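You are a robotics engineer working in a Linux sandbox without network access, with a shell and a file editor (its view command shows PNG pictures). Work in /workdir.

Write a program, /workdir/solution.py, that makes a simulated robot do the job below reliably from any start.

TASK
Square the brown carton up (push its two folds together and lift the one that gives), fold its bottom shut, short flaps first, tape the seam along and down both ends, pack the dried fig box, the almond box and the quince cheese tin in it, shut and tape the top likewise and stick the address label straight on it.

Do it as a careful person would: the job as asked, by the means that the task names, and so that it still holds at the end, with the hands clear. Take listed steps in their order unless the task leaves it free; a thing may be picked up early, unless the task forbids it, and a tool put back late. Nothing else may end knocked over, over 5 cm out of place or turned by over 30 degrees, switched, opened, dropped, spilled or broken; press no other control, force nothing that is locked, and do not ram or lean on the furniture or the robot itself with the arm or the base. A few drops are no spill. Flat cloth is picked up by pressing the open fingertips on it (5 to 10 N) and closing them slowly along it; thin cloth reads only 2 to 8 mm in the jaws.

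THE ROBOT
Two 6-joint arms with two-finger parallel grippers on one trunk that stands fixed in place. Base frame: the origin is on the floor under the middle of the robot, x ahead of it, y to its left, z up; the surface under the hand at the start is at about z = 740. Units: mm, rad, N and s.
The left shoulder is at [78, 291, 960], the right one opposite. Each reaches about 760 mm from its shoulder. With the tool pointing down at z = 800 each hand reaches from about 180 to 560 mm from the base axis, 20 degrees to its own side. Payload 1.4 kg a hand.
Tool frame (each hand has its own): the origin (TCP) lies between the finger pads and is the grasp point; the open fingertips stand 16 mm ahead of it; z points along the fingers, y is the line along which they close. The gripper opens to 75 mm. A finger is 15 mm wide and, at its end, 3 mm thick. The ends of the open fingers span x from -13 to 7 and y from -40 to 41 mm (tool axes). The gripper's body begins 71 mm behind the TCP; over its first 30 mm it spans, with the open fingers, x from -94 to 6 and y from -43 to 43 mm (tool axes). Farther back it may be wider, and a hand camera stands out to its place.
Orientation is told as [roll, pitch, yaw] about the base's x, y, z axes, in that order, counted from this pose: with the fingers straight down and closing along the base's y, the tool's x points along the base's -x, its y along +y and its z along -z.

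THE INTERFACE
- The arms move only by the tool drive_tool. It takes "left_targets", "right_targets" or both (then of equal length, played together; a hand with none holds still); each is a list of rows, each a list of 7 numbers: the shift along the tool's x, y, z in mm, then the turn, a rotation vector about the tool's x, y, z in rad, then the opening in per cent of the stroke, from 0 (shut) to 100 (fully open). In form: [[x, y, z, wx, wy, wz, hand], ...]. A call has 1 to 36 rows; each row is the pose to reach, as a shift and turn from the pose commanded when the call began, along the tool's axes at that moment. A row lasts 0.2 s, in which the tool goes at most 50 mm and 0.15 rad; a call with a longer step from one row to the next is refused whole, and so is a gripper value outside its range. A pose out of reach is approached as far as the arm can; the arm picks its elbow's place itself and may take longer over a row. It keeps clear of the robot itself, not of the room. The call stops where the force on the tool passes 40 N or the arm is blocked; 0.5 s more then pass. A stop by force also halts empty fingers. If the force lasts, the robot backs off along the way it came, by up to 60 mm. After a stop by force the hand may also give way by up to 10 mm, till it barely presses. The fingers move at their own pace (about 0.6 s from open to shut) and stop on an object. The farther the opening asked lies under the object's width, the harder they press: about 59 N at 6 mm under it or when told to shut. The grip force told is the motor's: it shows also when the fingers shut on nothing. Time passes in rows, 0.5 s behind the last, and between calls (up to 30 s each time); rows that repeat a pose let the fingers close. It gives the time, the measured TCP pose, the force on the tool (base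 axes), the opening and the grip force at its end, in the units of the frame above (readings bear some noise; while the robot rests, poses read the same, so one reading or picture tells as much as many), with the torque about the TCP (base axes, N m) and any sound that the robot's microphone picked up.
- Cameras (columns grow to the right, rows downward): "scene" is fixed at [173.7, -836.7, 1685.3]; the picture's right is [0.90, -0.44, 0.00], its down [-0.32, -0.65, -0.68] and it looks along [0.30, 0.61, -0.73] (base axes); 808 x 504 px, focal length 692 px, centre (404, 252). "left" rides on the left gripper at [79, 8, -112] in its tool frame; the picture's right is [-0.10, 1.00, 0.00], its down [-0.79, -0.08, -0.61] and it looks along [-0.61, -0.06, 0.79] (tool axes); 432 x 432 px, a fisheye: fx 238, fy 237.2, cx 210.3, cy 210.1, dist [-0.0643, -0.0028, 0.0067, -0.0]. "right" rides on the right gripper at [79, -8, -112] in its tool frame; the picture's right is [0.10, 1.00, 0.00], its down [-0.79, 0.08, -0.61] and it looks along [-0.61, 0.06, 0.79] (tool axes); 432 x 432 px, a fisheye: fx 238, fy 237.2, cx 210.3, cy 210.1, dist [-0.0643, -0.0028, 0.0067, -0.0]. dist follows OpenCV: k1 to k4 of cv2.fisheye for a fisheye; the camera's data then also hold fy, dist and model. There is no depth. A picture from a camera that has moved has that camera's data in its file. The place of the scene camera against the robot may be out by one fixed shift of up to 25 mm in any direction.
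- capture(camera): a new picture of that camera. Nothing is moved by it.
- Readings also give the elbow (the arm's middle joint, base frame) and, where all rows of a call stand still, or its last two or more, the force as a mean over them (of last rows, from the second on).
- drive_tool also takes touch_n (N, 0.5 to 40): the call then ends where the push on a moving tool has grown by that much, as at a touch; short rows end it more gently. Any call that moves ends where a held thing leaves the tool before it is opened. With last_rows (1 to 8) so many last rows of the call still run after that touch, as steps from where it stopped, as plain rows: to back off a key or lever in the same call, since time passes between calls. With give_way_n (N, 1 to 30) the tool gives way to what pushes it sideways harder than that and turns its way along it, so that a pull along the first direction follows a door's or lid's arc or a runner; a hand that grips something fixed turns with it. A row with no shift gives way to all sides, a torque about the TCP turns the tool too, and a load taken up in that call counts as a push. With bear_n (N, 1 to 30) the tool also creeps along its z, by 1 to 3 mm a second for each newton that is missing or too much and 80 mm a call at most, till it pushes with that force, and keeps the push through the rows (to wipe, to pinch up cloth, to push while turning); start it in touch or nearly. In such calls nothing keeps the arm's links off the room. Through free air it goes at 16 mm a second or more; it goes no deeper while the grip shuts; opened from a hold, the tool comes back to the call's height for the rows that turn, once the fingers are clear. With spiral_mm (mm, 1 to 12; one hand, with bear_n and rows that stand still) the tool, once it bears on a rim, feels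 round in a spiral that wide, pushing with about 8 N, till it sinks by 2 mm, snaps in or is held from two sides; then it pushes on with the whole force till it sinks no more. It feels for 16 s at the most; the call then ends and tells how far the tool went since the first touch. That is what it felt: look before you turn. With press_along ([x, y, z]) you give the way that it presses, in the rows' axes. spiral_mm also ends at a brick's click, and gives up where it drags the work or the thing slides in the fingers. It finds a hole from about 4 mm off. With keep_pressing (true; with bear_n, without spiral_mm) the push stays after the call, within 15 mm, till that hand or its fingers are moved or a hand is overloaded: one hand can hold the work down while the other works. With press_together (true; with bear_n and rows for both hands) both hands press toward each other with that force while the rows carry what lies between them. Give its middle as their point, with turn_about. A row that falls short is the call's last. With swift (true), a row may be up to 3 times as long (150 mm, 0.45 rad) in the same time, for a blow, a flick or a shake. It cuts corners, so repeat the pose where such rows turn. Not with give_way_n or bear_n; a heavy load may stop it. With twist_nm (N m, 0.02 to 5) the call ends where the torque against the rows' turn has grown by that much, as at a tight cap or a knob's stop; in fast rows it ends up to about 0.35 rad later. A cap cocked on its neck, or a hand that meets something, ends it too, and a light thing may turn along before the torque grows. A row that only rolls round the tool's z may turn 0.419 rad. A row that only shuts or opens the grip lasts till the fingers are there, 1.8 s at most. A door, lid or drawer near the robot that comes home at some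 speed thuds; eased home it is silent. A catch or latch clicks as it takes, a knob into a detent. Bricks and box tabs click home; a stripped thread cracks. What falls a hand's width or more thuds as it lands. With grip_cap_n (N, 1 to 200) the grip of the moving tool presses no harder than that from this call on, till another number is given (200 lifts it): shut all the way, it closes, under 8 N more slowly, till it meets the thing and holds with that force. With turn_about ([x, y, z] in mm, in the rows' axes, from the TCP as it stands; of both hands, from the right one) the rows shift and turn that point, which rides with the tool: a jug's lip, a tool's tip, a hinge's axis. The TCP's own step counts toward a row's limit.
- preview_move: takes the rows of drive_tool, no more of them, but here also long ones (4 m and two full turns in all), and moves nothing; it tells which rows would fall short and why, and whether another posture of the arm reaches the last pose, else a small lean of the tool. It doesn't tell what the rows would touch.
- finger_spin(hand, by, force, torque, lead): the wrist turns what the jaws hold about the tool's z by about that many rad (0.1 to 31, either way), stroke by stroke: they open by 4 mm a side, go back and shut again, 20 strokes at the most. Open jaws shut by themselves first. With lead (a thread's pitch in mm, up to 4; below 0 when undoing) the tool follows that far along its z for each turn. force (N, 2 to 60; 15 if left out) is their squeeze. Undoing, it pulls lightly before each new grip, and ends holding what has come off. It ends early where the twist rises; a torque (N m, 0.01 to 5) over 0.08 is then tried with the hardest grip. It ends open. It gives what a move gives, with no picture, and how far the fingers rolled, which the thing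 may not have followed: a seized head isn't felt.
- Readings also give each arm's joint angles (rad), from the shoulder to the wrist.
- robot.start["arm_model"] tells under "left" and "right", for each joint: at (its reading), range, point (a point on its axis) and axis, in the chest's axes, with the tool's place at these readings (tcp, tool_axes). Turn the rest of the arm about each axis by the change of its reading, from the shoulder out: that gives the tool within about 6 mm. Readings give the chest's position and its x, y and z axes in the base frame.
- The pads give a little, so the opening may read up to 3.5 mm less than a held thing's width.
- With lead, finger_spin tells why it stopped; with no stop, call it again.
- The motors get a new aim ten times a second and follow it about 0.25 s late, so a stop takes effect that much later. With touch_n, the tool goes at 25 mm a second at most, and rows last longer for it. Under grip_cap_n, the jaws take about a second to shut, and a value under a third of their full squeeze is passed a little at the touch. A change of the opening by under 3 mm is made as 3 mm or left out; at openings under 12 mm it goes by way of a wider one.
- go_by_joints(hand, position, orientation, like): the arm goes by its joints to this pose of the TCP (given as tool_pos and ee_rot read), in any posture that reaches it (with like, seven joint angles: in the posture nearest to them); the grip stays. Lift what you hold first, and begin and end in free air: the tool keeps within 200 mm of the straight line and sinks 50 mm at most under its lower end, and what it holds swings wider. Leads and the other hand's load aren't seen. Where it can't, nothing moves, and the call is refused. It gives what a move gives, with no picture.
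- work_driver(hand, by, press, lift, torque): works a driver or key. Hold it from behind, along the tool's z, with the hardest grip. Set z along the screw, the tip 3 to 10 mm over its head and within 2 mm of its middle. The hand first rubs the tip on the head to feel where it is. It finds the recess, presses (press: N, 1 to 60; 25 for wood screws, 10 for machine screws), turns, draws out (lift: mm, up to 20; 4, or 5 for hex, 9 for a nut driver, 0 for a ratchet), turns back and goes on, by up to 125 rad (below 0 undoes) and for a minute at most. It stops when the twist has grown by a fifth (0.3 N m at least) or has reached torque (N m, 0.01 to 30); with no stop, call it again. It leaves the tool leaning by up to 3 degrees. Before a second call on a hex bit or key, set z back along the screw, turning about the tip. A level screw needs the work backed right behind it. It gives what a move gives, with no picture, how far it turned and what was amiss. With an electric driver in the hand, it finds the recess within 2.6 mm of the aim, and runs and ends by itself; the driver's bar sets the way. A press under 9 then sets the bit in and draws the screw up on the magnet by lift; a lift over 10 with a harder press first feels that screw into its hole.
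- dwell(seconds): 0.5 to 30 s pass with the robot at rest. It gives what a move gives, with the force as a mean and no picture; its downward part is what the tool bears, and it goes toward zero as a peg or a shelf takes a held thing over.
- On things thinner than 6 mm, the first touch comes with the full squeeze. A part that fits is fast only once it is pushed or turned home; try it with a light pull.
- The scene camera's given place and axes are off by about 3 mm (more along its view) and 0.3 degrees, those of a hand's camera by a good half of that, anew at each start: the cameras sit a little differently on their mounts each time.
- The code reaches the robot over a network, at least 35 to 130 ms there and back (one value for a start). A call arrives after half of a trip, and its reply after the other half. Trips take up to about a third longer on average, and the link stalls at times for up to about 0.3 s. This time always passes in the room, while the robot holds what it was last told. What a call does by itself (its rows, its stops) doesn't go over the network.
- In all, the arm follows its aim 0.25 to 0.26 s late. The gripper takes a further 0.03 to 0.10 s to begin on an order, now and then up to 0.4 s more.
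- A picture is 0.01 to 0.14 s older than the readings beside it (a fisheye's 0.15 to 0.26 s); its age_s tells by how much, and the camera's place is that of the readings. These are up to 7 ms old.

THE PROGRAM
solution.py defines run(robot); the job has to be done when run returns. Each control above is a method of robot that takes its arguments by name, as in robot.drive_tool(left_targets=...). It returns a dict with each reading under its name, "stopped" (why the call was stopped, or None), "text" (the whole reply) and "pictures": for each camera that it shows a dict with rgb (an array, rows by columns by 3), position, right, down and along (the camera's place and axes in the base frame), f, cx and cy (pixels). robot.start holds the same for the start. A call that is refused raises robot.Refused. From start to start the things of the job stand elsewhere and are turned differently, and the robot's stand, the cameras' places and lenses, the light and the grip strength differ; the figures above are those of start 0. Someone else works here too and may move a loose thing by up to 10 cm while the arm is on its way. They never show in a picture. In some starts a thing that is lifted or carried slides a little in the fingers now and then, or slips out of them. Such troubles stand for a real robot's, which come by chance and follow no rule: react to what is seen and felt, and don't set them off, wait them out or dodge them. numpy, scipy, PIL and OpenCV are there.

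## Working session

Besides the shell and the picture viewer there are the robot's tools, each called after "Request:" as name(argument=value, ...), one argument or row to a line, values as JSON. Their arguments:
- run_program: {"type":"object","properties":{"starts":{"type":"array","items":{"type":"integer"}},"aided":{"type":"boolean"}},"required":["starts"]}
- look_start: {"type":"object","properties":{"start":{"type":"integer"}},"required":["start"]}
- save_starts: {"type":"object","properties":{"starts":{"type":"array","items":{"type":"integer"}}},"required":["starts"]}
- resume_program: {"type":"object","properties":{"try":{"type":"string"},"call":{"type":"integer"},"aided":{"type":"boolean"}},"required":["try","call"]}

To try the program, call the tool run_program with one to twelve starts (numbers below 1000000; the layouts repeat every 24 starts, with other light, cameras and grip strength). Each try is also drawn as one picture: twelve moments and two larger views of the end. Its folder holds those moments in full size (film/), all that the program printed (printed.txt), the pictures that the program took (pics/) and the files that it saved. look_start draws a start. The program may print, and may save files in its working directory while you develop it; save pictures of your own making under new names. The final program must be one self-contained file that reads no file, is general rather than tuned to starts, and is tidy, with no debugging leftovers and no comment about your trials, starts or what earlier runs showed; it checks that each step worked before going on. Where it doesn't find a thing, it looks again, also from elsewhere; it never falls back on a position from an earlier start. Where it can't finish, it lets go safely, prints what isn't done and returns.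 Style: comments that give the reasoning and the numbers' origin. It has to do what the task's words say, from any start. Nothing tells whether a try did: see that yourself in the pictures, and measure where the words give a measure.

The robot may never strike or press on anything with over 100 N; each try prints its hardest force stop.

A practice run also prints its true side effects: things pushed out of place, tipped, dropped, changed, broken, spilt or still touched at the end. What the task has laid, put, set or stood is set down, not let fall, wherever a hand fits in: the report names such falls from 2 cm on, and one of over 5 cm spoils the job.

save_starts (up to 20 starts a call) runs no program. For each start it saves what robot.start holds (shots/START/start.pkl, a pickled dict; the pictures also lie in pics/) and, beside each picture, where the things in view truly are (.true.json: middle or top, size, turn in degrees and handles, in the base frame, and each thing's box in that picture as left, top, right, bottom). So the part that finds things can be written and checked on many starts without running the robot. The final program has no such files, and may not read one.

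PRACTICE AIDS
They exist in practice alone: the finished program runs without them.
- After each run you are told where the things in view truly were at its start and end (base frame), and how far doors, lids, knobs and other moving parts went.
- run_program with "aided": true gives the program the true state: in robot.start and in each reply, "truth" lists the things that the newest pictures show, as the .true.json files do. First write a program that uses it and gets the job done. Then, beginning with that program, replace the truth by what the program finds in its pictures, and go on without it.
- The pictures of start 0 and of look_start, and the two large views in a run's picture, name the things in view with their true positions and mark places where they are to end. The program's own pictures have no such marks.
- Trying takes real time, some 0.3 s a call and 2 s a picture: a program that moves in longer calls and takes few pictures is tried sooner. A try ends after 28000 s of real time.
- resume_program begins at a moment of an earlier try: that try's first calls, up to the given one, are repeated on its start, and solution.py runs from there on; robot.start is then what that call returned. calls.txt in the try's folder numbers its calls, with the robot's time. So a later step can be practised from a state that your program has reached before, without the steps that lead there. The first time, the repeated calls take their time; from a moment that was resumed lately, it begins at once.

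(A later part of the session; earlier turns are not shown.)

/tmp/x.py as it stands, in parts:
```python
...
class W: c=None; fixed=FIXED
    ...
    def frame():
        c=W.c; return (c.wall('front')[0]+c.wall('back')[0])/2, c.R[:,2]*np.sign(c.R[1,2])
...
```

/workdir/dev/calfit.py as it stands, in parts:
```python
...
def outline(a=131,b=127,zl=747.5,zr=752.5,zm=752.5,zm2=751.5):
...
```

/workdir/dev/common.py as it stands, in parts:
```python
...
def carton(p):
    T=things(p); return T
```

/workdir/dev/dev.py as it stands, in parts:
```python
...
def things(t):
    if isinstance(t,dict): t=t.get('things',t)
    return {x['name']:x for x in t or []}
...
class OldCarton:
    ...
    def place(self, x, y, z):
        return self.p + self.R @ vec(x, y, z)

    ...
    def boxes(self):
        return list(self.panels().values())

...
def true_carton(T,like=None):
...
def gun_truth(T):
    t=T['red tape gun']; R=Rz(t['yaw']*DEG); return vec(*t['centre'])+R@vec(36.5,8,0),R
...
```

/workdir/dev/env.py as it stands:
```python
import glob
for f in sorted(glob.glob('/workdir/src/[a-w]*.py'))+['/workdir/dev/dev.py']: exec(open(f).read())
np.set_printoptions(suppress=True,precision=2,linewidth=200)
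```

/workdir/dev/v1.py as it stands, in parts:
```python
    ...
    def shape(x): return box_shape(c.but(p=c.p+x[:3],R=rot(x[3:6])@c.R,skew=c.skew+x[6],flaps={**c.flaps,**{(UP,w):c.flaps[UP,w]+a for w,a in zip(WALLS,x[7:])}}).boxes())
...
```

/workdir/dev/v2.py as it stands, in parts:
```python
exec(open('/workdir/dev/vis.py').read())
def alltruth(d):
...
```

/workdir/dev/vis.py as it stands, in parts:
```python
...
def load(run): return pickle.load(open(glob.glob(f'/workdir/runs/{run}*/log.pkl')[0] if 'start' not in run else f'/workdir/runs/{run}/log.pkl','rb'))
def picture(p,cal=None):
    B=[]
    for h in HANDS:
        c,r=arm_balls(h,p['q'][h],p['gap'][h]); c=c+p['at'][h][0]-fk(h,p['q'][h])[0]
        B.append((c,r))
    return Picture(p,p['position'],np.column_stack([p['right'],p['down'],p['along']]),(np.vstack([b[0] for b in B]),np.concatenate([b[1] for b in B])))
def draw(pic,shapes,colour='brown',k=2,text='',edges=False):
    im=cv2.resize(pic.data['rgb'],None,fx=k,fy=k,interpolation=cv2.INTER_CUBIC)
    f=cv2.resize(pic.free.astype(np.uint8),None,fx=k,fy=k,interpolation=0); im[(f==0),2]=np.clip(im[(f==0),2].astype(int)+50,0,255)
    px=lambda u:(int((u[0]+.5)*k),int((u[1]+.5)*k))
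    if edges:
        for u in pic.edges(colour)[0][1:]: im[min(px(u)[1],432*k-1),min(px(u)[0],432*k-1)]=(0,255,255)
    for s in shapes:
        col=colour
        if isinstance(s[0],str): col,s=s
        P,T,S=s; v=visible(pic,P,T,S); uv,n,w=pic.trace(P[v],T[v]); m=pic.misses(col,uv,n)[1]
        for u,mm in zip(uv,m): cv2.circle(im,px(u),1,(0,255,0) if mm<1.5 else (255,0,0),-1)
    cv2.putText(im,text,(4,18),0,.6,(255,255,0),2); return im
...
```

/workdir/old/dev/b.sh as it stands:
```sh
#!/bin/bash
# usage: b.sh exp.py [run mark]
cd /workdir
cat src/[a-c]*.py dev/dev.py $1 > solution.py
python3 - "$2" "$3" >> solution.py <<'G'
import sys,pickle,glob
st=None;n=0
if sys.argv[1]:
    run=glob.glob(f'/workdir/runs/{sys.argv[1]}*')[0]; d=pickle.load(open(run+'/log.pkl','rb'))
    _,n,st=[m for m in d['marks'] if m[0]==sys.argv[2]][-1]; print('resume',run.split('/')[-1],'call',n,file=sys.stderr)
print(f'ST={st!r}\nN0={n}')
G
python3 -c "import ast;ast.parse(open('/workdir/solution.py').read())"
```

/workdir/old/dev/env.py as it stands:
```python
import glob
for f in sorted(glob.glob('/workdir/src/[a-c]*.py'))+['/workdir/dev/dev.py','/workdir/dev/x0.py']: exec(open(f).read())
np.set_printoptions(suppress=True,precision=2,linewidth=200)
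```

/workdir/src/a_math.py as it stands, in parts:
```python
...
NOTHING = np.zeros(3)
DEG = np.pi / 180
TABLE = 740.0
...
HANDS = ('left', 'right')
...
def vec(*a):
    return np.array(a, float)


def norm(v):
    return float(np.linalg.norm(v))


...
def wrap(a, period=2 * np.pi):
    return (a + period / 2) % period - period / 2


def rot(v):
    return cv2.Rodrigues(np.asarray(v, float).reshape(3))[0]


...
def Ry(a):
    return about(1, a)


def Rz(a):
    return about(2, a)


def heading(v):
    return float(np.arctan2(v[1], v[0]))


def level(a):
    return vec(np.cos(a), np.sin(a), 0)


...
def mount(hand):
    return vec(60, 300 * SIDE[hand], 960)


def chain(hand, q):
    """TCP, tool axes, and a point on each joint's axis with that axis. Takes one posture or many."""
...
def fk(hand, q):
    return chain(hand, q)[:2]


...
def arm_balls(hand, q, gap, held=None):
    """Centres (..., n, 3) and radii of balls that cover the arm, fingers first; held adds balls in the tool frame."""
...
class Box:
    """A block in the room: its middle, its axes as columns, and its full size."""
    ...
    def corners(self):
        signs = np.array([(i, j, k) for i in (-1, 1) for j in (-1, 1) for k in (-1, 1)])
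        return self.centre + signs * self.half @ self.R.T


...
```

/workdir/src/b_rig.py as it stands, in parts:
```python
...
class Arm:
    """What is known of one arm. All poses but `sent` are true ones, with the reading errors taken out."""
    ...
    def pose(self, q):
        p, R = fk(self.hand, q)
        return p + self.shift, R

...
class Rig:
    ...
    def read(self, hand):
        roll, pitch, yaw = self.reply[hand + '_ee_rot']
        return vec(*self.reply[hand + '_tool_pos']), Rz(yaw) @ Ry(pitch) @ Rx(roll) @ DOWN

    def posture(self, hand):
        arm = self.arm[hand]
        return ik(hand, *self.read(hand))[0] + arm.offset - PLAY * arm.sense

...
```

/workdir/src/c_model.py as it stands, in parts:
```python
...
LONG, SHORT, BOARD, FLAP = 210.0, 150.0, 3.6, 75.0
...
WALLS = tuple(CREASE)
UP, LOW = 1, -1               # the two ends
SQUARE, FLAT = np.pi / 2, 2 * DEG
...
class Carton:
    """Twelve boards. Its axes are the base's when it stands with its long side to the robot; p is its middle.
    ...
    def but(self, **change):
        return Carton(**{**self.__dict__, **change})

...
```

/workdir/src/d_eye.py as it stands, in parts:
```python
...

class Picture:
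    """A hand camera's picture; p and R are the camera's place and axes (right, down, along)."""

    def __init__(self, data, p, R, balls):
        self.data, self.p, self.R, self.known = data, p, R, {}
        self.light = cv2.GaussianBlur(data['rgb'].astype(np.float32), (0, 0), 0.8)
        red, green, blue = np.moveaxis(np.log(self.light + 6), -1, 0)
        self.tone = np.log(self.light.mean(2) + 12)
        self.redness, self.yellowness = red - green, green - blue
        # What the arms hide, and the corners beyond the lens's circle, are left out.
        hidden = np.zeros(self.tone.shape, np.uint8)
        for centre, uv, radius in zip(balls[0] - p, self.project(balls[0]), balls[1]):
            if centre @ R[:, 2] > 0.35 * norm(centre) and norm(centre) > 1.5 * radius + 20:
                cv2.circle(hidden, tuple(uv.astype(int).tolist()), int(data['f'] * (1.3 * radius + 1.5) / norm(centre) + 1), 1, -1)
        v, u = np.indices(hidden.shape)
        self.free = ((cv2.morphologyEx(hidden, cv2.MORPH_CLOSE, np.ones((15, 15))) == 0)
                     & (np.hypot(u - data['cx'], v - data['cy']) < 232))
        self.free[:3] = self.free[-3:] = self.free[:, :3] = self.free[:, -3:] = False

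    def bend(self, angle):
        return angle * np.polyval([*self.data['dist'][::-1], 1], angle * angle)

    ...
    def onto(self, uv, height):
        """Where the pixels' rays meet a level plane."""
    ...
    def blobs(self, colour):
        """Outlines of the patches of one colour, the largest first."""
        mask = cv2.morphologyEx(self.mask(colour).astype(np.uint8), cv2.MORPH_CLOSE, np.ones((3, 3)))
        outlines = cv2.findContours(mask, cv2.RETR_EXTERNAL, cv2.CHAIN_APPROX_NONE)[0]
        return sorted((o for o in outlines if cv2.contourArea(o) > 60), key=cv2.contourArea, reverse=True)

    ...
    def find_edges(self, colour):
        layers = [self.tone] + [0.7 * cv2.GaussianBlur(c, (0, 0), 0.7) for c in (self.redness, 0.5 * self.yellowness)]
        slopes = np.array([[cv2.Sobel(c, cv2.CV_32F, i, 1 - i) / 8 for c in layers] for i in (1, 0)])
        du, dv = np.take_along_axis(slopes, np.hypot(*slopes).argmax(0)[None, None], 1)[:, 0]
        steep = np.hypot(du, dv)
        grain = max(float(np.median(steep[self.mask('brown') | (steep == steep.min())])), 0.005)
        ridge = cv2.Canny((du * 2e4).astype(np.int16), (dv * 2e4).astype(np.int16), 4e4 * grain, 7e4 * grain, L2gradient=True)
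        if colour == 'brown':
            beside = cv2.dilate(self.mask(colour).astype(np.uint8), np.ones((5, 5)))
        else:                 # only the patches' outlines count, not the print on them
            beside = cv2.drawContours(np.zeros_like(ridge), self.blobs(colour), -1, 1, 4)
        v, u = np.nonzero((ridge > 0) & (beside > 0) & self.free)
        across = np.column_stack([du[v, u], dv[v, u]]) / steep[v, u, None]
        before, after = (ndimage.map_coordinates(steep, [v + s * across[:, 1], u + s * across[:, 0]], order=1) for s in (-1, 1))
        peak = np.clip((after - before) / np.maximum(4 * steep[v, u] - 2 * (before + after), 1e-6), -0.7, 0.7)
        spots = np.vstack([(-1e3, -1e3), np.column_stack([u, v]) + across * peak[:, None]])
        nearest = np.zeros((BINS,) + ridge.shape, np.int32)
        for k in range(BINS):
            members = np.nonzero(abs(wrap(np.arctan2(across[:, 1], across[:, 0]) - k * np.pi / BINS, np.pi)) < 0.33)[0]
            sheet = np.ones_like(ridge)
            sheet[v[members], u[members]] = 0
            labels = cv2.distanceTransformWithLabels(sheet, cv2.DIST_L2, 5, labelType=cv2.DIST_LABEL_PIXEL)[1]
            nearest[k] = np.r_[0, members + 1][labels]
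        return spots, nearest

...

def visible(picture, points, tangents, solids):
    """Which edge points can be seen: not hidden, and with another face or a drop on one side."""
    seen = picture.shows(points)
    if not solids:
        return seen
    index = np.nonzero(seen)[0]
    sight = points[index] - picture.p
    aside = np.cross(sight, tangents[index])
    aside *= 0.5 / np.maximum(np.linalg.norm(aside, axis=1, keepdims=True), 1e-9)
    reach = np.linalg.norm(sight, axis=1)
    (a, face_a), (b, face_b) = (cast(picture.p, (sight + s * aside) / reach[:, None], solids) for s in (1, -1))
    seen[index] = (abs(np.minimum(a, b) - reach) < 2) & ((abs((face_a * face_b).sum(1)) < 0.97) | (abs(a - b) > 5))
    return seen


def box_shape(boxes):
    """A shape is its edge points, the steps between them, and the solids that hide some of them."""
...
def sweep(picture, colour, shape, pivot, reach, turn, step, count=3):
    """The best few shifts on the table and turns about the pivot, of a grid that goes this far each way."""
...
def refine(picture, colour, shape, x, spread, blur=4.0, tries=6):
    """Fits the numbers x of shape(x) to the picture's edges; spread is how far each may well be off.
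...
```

View /workdir/v/s.png

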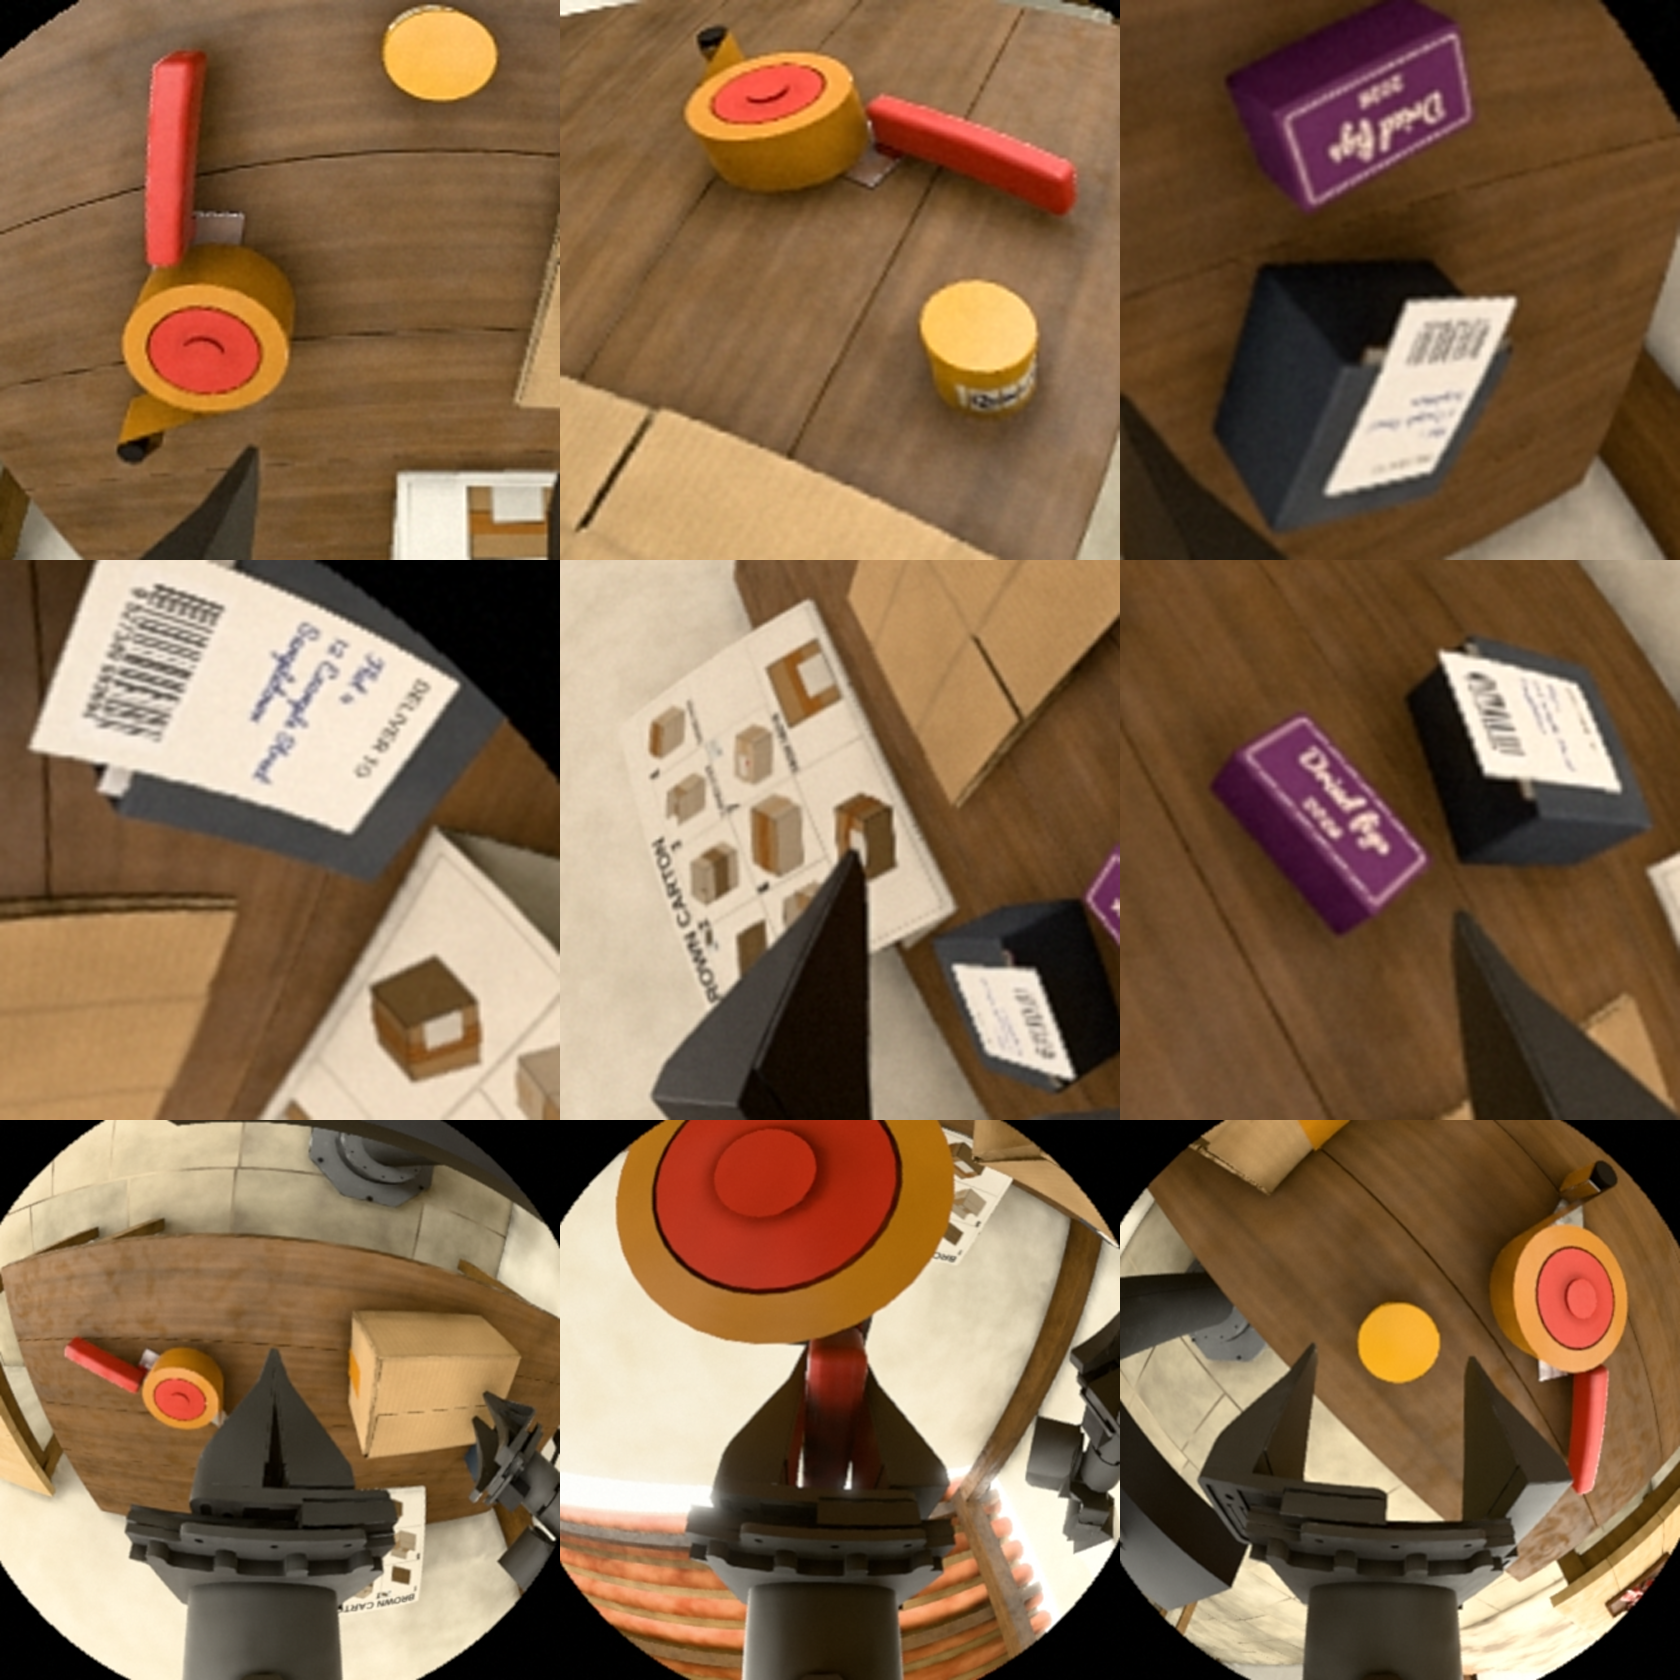

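```bash
cd /workdir && python3 - <<'E'
import re
s=open('src/d_eye.py').read()
old=s[s.index('class Picture:'):s.index('        self.light = cv2')]
s=s.replace(old,'''class Picture:
    """A hand camera's picture. p and R are the camera's true place and its axes (right, down, along)."""

    def __init__(self, data, arm, q, read, balls):
        self.data, self.hand, self.reading, self.known = data, arm.hand, q - arm.offset, {}
        self.fixing = ((data['position'] - read[0]) @ read[1],
                       read[1].T @ np.column_stack([data['right'], data['down'], data['along']]))
        self.p, self.R = p, R = self.place(arm.offset, arm.shift, arm.eye)
''')
s=s.replace('''    def bend(self, angle):''','''    def place(self, offset, shift, eye):
        """The camera's pose if the joints, the arm's base and the camera's mount are out by this much."""
        p, R = fk(self.hand, self.reading + offset)
        return p + shift + R @ (self.fixing[0] + eye[:3]), R @ rot(eye[3:]) @ self.fixing[1]

    def bend(self, angle):''')
s=s.replace("def visible(picture, points, tangents, solids):\n    \"\"\"Which edge points can be seen: not hidden, and with another face or a drop on one side.\"\"\"","def visible(picture, colour, points, tangents, solids):\n    \"\"\"Which edge points show: those on the outline, and on the carton also where faces meet or overlap.\"\"\"")
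s=s.replace("    seen[index] = (abs(np.minimum(a, b) - reach) < 2) & ((abs((face_a * face_b).sum(1)) < 0.97) | (abs(a - b) > 5))\n",
"    edge = (abs((face_a * face_b).sum(1)) < 0.97) | (abs(a - b) > 5) if colour == 'brown' else abs(a - b) > 1e3\n    seen[index] = edge & (abs(np.minimum(a, b) - reach) < 2)\n")
s=s.replace("visible(picture, points, tangents, solids)","visible(picture, colour, points, tangents, solids)")
s=s.replace("        if colour == 'brown':\n            beside","        if colour in ('brown', 'yellow'):\n            beside")
open('src/d_eye.py','w').write(s)
s=open('dev/vis.py').read()
s=s[:s.index('def picture(')]+'''def picture(p,raw=False):
    B=[]
    for h in HANDS:
        c,r=arm_balls(h,p['q'][h],p['gap'][h]); c=c+p['at'][h][0]-fk(h,p['q'][h])[0]
        B.append((c,r))
    h=p['cam']; a=Arm(h); a.shift=p['at'][h][0]-fk(h,p['q'][h])[0]
    return Picture(p,a,p['q'][h],p['at'][h],(np.vstack([b[0] for b in B]),np.concatenate([b[1] for b in B])))
def alltruth(d):
    T={}
    for p in [d['start']]+d['pics']: T.update(things(p['truth']))
    return T
'''+s[s.index('def draw('):]
s=s.replace("visible(pic,P,T,S)","visible(pic,col,P,T,S)")
open('dev/vis.py','w').write(s)
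E
cat > src/e_find.py <<'E'


# ---------------------------------------------------------------- finding things

GOODS = {'fig': vec(100, 52, 36), 'almond': vec(85, 50, 34), 'tin': vec(52, 52, 44)}
LABEL = vec(114, 76, 0.2)


def ring(radius, height, count=36):
    out = Rz(np.arange(count) * 2 * np.pi / count)
    return out[..., 0] * radius + Z * height, out[..., 1] * radius * 2 * np.pi / count, []


def lines(*corners):
    """The edge points of a run of straight lines."""
    legs = [(a, b, int(norm(b - a) / 7)) for a, b in zip(corners, corners[1:])]
    return (np.vstack([a + np.outer((np.arange(n) + 0.5) / n, b - a) for a, b, n in legs]),
            np.vstack([np.tile((b - a) / n, (n, 1)) for a, b, n in legs]), [])


def solid(centre, size):
    return box_shape([Box(centre, np.eye(3), size)])


def joined(*shapes):
    points, tangents, solids = zip(*shapes)
    return np.vstack(points), np.vstack(tangents), sum(solids, [])


def placed(shape, p, R):
    return p + shape[0] @ R.T, shape[1] @ R.T, [Box(p + R @ b.centre, R @ b.R, 2 * b.half) for b in shape[2]]


class Kind:
    """A thing's colour and outline in its own frame, the height of that frame as it stands, and the room it takes."""

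    def __init__(self, colour, shape, height, turn, room):
        self.colour, self.shape, self.height, self.turn, self.room = colour, shape, TABLE + height, turn, room


# Sizes as measured in the pictures. `turn` is how far each way a thing has to be turned to try all its poses. The
# label's x points from its free end into the feeder; the gun's frame lies in its hub, with x to its front and z up.
KINDS = {
    'fig': Kind('purple', solid(NOTHING, GOODS['fig']), 18, SQUARE, (NOTHING, GOODS['fig'])),
    'almond': Kind('green', solid(NOTHING, GOODS['almond']), 17, SQUARE, (NOTHING, GOODS['almond'])),
    'tin': Kind('yellow', ring(26, 22, 24), 22, 0, (NOTHING, GOODS['tin'])),
    'label': Kind('white', lines(*(LABEL * (x, y, 0) / 2 for x, y in ((1, 1), (1, -1), (-1, -1), (-1, 1), (1, 1)))),
                  75, SQUARE, (vec(14, 0, -36), (144, 120, 78))),
    'gun': Kind('red', joined(ring(37.5, 25), solid(vec(-125, -25, 0), (130, 22, 30))), 29, np.pi,
                (vec(-36.5, -8, 0), (310, 130, 58))),
    'leaflet': Kind('white', lines(vec(45, 210, 90), vec(0, 210, 0), vec(0, -210, 0), vec(45, -210, 90)), 1, 0.7,
                    (vec(97, 0, 132), (194, 420, 266))),
}


class Thing(Box):
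    """The room that a thing takes up, with the pose (p, R) of its own frame."""

    def __init__(self, name, p, R):
        centre, size = KINDS[name].room
        super().__init__(p + R @ centre, R, size)
        self.p, self.yaw = p, heading(R[:, 0])


def fit_thing(picture, name, p, R, spread=(6, 6, 1.5, 0.005, 0.005, 0.12), blur=4.0):
    kind = KINDS[name]
    fit = refine(picture, kind.colour, lambda x: placed(kind.shape, p + x[:3], rot(x[3:]) @ R), np.zeros(6), spread, blur)
    fit.pose = p + fit.x[:3], rot(fit.x[3:]) @ R
    return fit


def guesses(picture, name):
    """Poses of a thing on the table that roughly explain the patches of its colour."""
    kind = KINDS[name]
    if name == 'leaflet':     # it runs into the wall's white, so all of the table's back is searched
        starts = [(vec(750, 0, kind.height), 260, 20)]
    else:
        top = kind.height + kind.shape[0][:, 2].mean()
        patches = [picture.onto(outline[::3, 0], top) for outline in picture.blobs(kind.colour)[:8]]
        starts = [(vec(*patch.mean(0)[:2], kind.height), 15, 5) for patch in patches
                  if 30 < np.ptp(patch, axis=0).max() < 190 and norm(patch.mean(0)[:2]) < 1000][:4]
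    return [(p + vec(*x[:2], 0), Rz(x[2])) for p, reach, step in starts
            for x in sweep(picture, kind.colour, placed(kind.shape, p, np.eye(3)), p, reach, kind.turn, step, 2)]


def locate(pictures, name):
    """The thing where the pictures agree best, or None."""
    kind = KINDS[name]
    fits = [fit_thing(picture, name, *pose) for picture in pictures for pose in guesses(picture, name)]
    fits = sorted((fit for fit in fits if fit.matched > 0.3 * len(kind.shape[0]) / (3 if kind.shape[2] else 1)
                   and fit.share > 0.6), key=lambda fit: -fit.score)
    if not fits:
        return None
    best = max(fits, key=lambda a: sum(b.score for b in fits if norm(a.pose[0] - b.pose[0]) < 15))
    p, yaw = best.pose[0], heading(best.pose[1][:, 0])
    return Thing(name, p, Rz(yaw if name == 'gun' else wrap(yaw, np.pi)))


def lying_flat(xy, yaw):
    """At yaw 0 the fold that gives is on the right, and the flaps of the end UP point to the robot."""
    return Carton(vec(*xy, TABLE + BOARD + SHORT / 2 * np.sin(FLAT)), Rz(yaw) @ Ry(-SQUARE), FLAT)


def fit_carton(picture, c, spread, blur=4.0):
    """spread: shift and turn, then the skew and the four upper flaps if they are to be fitted too."""
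    def changed(x):
        x = np.r_[x, np.zeros(11 - len(x))]
        return Carton(c.p + x[:3], rot(x[3:6]) @ c.R, c.skew + x[6],
                      {**c.flaps, **{(UP, w): c.flaps[UP, w] + a for w, a in zip(WALLS, x[7:])}})

    fit = refine(picture, 'brown', lambda x: box_shape(changed(x).boxes()), np.zeros(len(spread)), spread, blur)
    fit.carton = changed(fit.x)
    return fit


def search_carton(picture, c, reach, turn, step, spread, count=3):
    """The best fit among the poses that a grid around c suggests."""
    grid = sweep(picture, 'brown', box_shape(c.boxes()), c.p, reach, turn, step, count)
    blur = 0.6 * step * picture.data['f'] / norm(c.p - picture.p)
    return max((fit_carton(picture, c.but(p=c.p + vec(*x[:2], 0), R=Rz(x[2]) @ c.R), spread, max(blur, 3)) for x in grid),
               key=lambda fit: fit.score)


# ---------------------------------------------------------------- calibration

# How far the readings are out, as found on the flat carton: joints, the arm's base, the camera's mount. The last
# row is what no such constant explains, and differs from posture to posture.
ERRORS = np.r_[vec(0.8, 0.8, 0.8, 4, 1.8, 1.8) * DEG, [10] * 3, [1.5] * 3, [0.2 * DEG] * 3]
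SCATTER = vec(0.1, 0.12, 0.12, 0.2, 0.15, 0.12) * DEG
ROUGH = vec(15, 15, 15, 0.07, 0.07, 0.07)


def flat_fits(pictures):
    """Where the flat carton seems to lie in each picture of one hand, before that hand is calibrated."""
    middle = lying_flat((450, -60), 0)
    best = None
    for picture in pictures:
        fit = search_carton(picture, middle, 180, np.pi, 18, ROUGH, 4)
        if fit.matched > 150 and fit.share > 0.55:
            best = fit.carton
            break
    if best is None:
        return []
    # Only the slots between its flaps tell one end from the other, so all pictures decide that together.
    twins = [[search_carton(picture, lying_flat(best.p[:2], best.yaw + turn), 50, 0.1, 10, ROUGH, 2) for picture in pictures]
             for turn in (0, np.pi)]
    fits = max(twins, key=lambda fits: sum(max(fit.score, 0) for fit in fits))
    return [(picture, fit) for picture, fit in zip(pictures, fits) if fit.matched > 50 and fit.share > 0.5]


def calibrate(arms, sightings):
    """Finds both arms' reading errors from the flat carton's seeming poses. Returns it, and each picture's misfit."""
    whiten = []
    for picture, fit in sightings:
        _, _, points, turns = chain(picture.hand, picture.reading)
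        moves = np.c_[np.cross(turns, fit.carton.p - points), turns].T * SCATTER
        whiten.append(np.linalg.inv(np.linalg.cholesky(
            fit.covariance + moves @ moves.T + np.diag([0.5] * 3 + [3e-6] * 3))))
    first = max(sightings, key=lambda sighting: sighting[1].score)[1].carton

    def unpack(x):
        errors = {h: np.split(e * ERRORS, (6, 9)) for h, e in zip(HANDS, x[:30].reshape(2, 15))}
        return errors, lying_flat(first.p[:2] + 30 * x[30:32], first.yaw + 0.1 * x[32])

    def misfit(x):
        errors, c = unpack(x)
        rows = []
        for (picture, fit), W in zip(sightings, whiten):
            p, R = picture.place(*errors[picture.hand])
            turn = picture.R @ R.T
            rows.append(W @ np.r_[picture.p + turn @ (c.p - p) - fit.carton.p, cv2.Rodrigues(turn @ c.R @ fit.carton.R.T)[0][:, 0]])
        return np.array(rows)

    x, trust = np.zeros(33), np.ones((len(sightings), 1))
    for _ in range(3):        # a picture that was fitted wrongly loses its weight
        x = least_squares(lambda x: np.r_[(misfit(x) * trust).ravel(), x[:30]], x, max_nfev=4).x
        off = np.sqrt((misfit(x) ** 2).mean(1, keepdims=True))
        trust = 1 / (1 + (off / max(2 * np.median(off), 2)) ** 2)
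    errors, c = unpack(x)
    for hand in HANDS:
        arms[hand].offset, arms[hand].shift, arms[hand].eye = errors[hand]
    return c, off[:, 0]
E
cat > dev/v3.py <<'E'
exec(open('/workdir/dev/vis.py').read())
NAMES={'fig':'dried fig box','almond':'almond box','tin':'quince cheese tin','label':'address label','gun':'red tape gun','leaflet':'leaflet'}
def truepose(T,n):
    t=T.get(NAMES[n])
    if not t: return None
    if n=='gun': p,R=gun_truth(T); return p,heading(R[:,0])
    a=t['yaw']*DEG+(SQUARE if n in('label','leaflet') else 0); p=vec(*t['centre'])
    if n=='leaflet': p=p-level(a)*96.5; p[2]=741
    return p,a
if __name__=='__main__':
  out={}
  for s in sys.argv[1:]:
    d=load('059_start'+s); T=alltruth(d); t0=time.process_time(); pics=[picture(p) for p in d['pics'][:14]]
    S=flat_fits(pics[:7])+flat_fits(pics[7:]); t1=time.process_time(); arms={h:Arm(h) for h in HANDS}
    c,off=calibrate(arms,S); t2=time.process_time(); tc=true_carton(T)
    print(s,'n',len(S),'err',c.p-tc.p,round(wrap(c.yaw-tc.yaw)/DEG,1),'off',np.round(off,1),'share',np.round([f.share for _,f in S],1).min(),'t %.1f %.1f'%(t1-t0,t2-t1))
    for p in pics: a=arms[p.hand]; p.p,p.R=p.place(a.offset,a.shift,a.eye)
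    Q=Rz(tc.yaw-c.yaw); txt='   '
    for n in KINDS:
        th=locate([p for p in pics if p.hand==('right' if n in('tin','gun') else 'left')][::1 if n!='leaflet' else 2],n); tp=truepose(T,n)
        txt+=f' {n} '+('NONE' if th is None else f'{np.round(th.p)}' if tp is None else f'{np.round((Q@(th.p-c.p)+tc.p-tp[0])[:2],1)} {wrap(th.yaw+tc.yaw-c.yaw-tp[1],np.pi)/DEG*(n!="tin"):.1f}')
    print(txt,'t %.1f'%(time.process_time()-t2))
    out[s]={h:(a.offset,a.shift,a.eye) for h,a in arms.items()},c.__dict__
  pickle.dump(out,open('/tmp/cal.pkl','wb'))
E
export OMP_NUM_THREADS=1; python3 dev/v3.py 0 1 2 3 4 5 6 7 8 9 10 13
```

```text
0 n 14 err [ 1.04 -0.42 -0.03] 0.1 off [0.6 0.5 0.9 0.6 0.4 6.8 0.8 0.7 1.  0.6 0.9 0.5 0.3 0.6] share 0.7 t 3.8 0.4
    fig [ 0.4 -1.1] 0.6 almond [ 3.  -1.1] 0.7 tin [-0.1 -0.5] 0.0 label [-3.8 -6.3] -0.5 gun [-1.  -2.7] 0.8 leaflet [777. -81. 741.] t 3.2
1 n 12 err [-18.31   2.41  -0.03] -0.1 off [0.8 0.6 0.9 0.7 0.6 0.9 1.3 0.4 0.5 0.6 0.5 2.5] share 0.7 t 5.5 0.4
    fig [-0.5 -5.9] 1.7 almond [ 1.5 -2.1] -0.4 tin NONE label [-8.4  0.9] 0.3 gun [-0.8  0.6] 0.7 leaflet [-2.3  0. ] -0.5 t 3.1
2 n 14 err [ 6.    0.74 -0.05] 0.4 off [1.2 1.3 0.4 0.7 0.8 0.8 1.  1.5 3.1 2.1 2.2 1.1 0.7 1.1] share 0.6 t 3.8 0.5
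    fig [ 3.7 -4.1] -0.4 almond [-0.4 -0.7] -1.0 tin [-2.8 -1.9] -0.0 label [-5.5 -2.2] 0.4 gun [1.5 0.9] -0.6 leaflet [712.  -0. 741.] t 3.1
3 n 14 err [10.01  0.35 -0.08] 0.1 off [3.1 3.3 1.8 2.3 2.2 2.9 2.  0.9 2.6 0.7 1.1 0.9 0.5 0.9] share 0.7 t 3.7 0.5
    fig [-1.2 -3.9] 1.0 almond [ 3.5 -1.3] -1.4 tin [5.2 4.2] -0.0 label [-1.7  0.7] 0.2 gun [2.5 7.7] -0.2 leaflet [-6.3 -2.5] 0.7 t 2.9
4 n 6 err [-16.69  -4.98  -0.03] -0.6 off [0.9 0.5 0.4 0.8 0.6 1.3] share 0.9 t 5.4 0.2
    fig [ 0.8 -5.5] 0.7 almond [-1.4  0.6] -0.1 tin [41.8 12.1] -0.0 label [-7.9  0.3] -0.5 gun NONE leaflet [678.  18. 741.] t 2.9
5 n 13 err [ 3.1   1.52 -0.24] 0.5 off [0.6 1.1 0.8 0.5 0.3 0.8 0.7 0.2 1.4 0.3 0.5 0.2 0.9] share 0.7 t 3.6 0.4
    fig [-4.5  2.9] -0.7 almond [ 2.4 -0.3] -0.9 tin [-2.6 -0.2] -0.0 label [-0.6  0.1] 0.1 gun [-2.9  1. ] 0.4 leaflet NONE t 2.9
6 n 13 err [ 1.82  1.71 -0.03] 0.2 off [0.3 0.5 0.5 0.4 0.4 6.2 0.5 0.4 1.7 0.4 0.7 0.4 3.5] share 0.6 t 3.8 0.5
    fig [ 2.2 -4.5] 0.2 almond [0.1 1.6] -0.0 tin NONE label [-1.1 -1.2] -0.4 gun NONE leaflet [ 776. -120.  742.] t 3.0
7 n 13 err [-5.65  1.22 -0.03] 0.1 off [0.8 0.5 1.  0.8 0.7 0.6 1.3 0.5 0.5 0.5 0.6 0.4 0.8] share 0.8 t 3.7 0.5
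    fig [-1.6  3. ] 0.5 almond [0.5 1.5] 1.7 tin [ 0.7 -0.3] 0.0 label [-4.9 -0.2] -0.1 gun [1.3 5.2] 1.2 leaflet [739.  60. 741.] t 3.0
8 n 14 err [-0.92  3.71 -0.03] 0.7 off [0.6 0.6 0.6 0.7 0.5 0.4 3.7 0.6 0.3 0.6 0.6 0.6 0.5 0.7] share 0.9 t 3.8 0.5
    fig [ 1.2 -0.1] 1.2 almond [ 0.  -1.3] 1.7 tin [-0.7 -2.2] 0.0 label [-3.8 -0.1] -0.3 gun [ 5.6 -1.8] 0.1 leaflet NONE t 3.3
9 n 14 err [-0.2   1.9  -0.03] 0.1 off [0.6 0.7 0.7 0.5 0.5 0.7 0.8 0.7 0.7 0.5 0.7 0.4 1.6 0.8] share 0.8 t 4.1 0.5
    fig [ 2.2 -3.5] 1.2 almond [-0.1 -4.5] -0.3 tin [242.4 430.9] -0.0 label [-6.  -1.3] 0.3 gun [2.2 1.5] -0.4 leaflet [-1.5 -2.4] -0.0 t 3.5
10 n 7 err [ 0.23  0.22 -0.03] 0.2 off [0.6 0.5 0.9 0.4 0.6 0.9 0.9] share 0.8 t 6.1 0.3
    fig [10.  -9.6] -3.4 almond [3.7 1.8] -3.6 tin [-0.2 -0.3] -0.0 label [ -7.8 -14.5] -1.6 gun [ 2.  -2.3] -0.9 leaflet [ 711. -118.  741.] t 3.5
13 n 13 err [-4.75  1.67 -0.03] 179.9 off [1.  0.6 0.5 2.7 0.7 0.4 0.9 1.7 0.3 1.  0.9 1.6 1. ] share 0.8 t 3.9 0.5
    fig [ -23.9 -574.4] 0.6 almond [ 141.8 -914.8] -0.9 tin NONE label [-269.6 -575. ] -0.2 gun [-101.4  713.3] -0.3 leaflet [ 707. -120.  741.] t 2.9
```

```bash
cd /workdir && ls && wc -l src/* && cat dev/b.sh && cat dev/B
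```

```text
dev
old
pics
runs
shots
solution.py
src
start0
v
  220 src/a_math.py
  354 src/b_rig.py
   77 src/c_model.py
  222 src/d_eye.py
  182 src/e_find.py
  187 src/h_flaps.py
  144 src/i_tape.py
   69 src/j_turn.py
   78 src/k_pack.py
   70 src/l_label.py
 1603 total
#!/bin/bash
# usage: b.sh exp.py [run mark]
cd /workdir
cat src/[a-cf-w]*.py dev/dev.py $1 > solution.py
python3 - "$2" "$3" >> solution.py <<'G'
import sys,pickle,glob
st=None;n=0
if sys.argv[1]:
    run=glob.glob(f'/workdir/runs/{sys.argv[1]}*')[0]; d=pickle.load(open(run+'/log.pkl','rb'))
    _,n,st=[m for m in d['marks'] if m[0]==sys.argv[2]][-1]; print('resume',run.split('/')[-1],'call',n,file=sys.stderr)
print(f'ST={st!r}\nN0={n}')
G
python3 -c "import ast;ast.parse(open('/workdir/solution.py').read())"
#!/bin/bash
cd /workdir; dev/b.sh $1 $2 $3 && python3 dev/fake.py 2>&1 | cut -c1-200 | tail -${4:-40}
```

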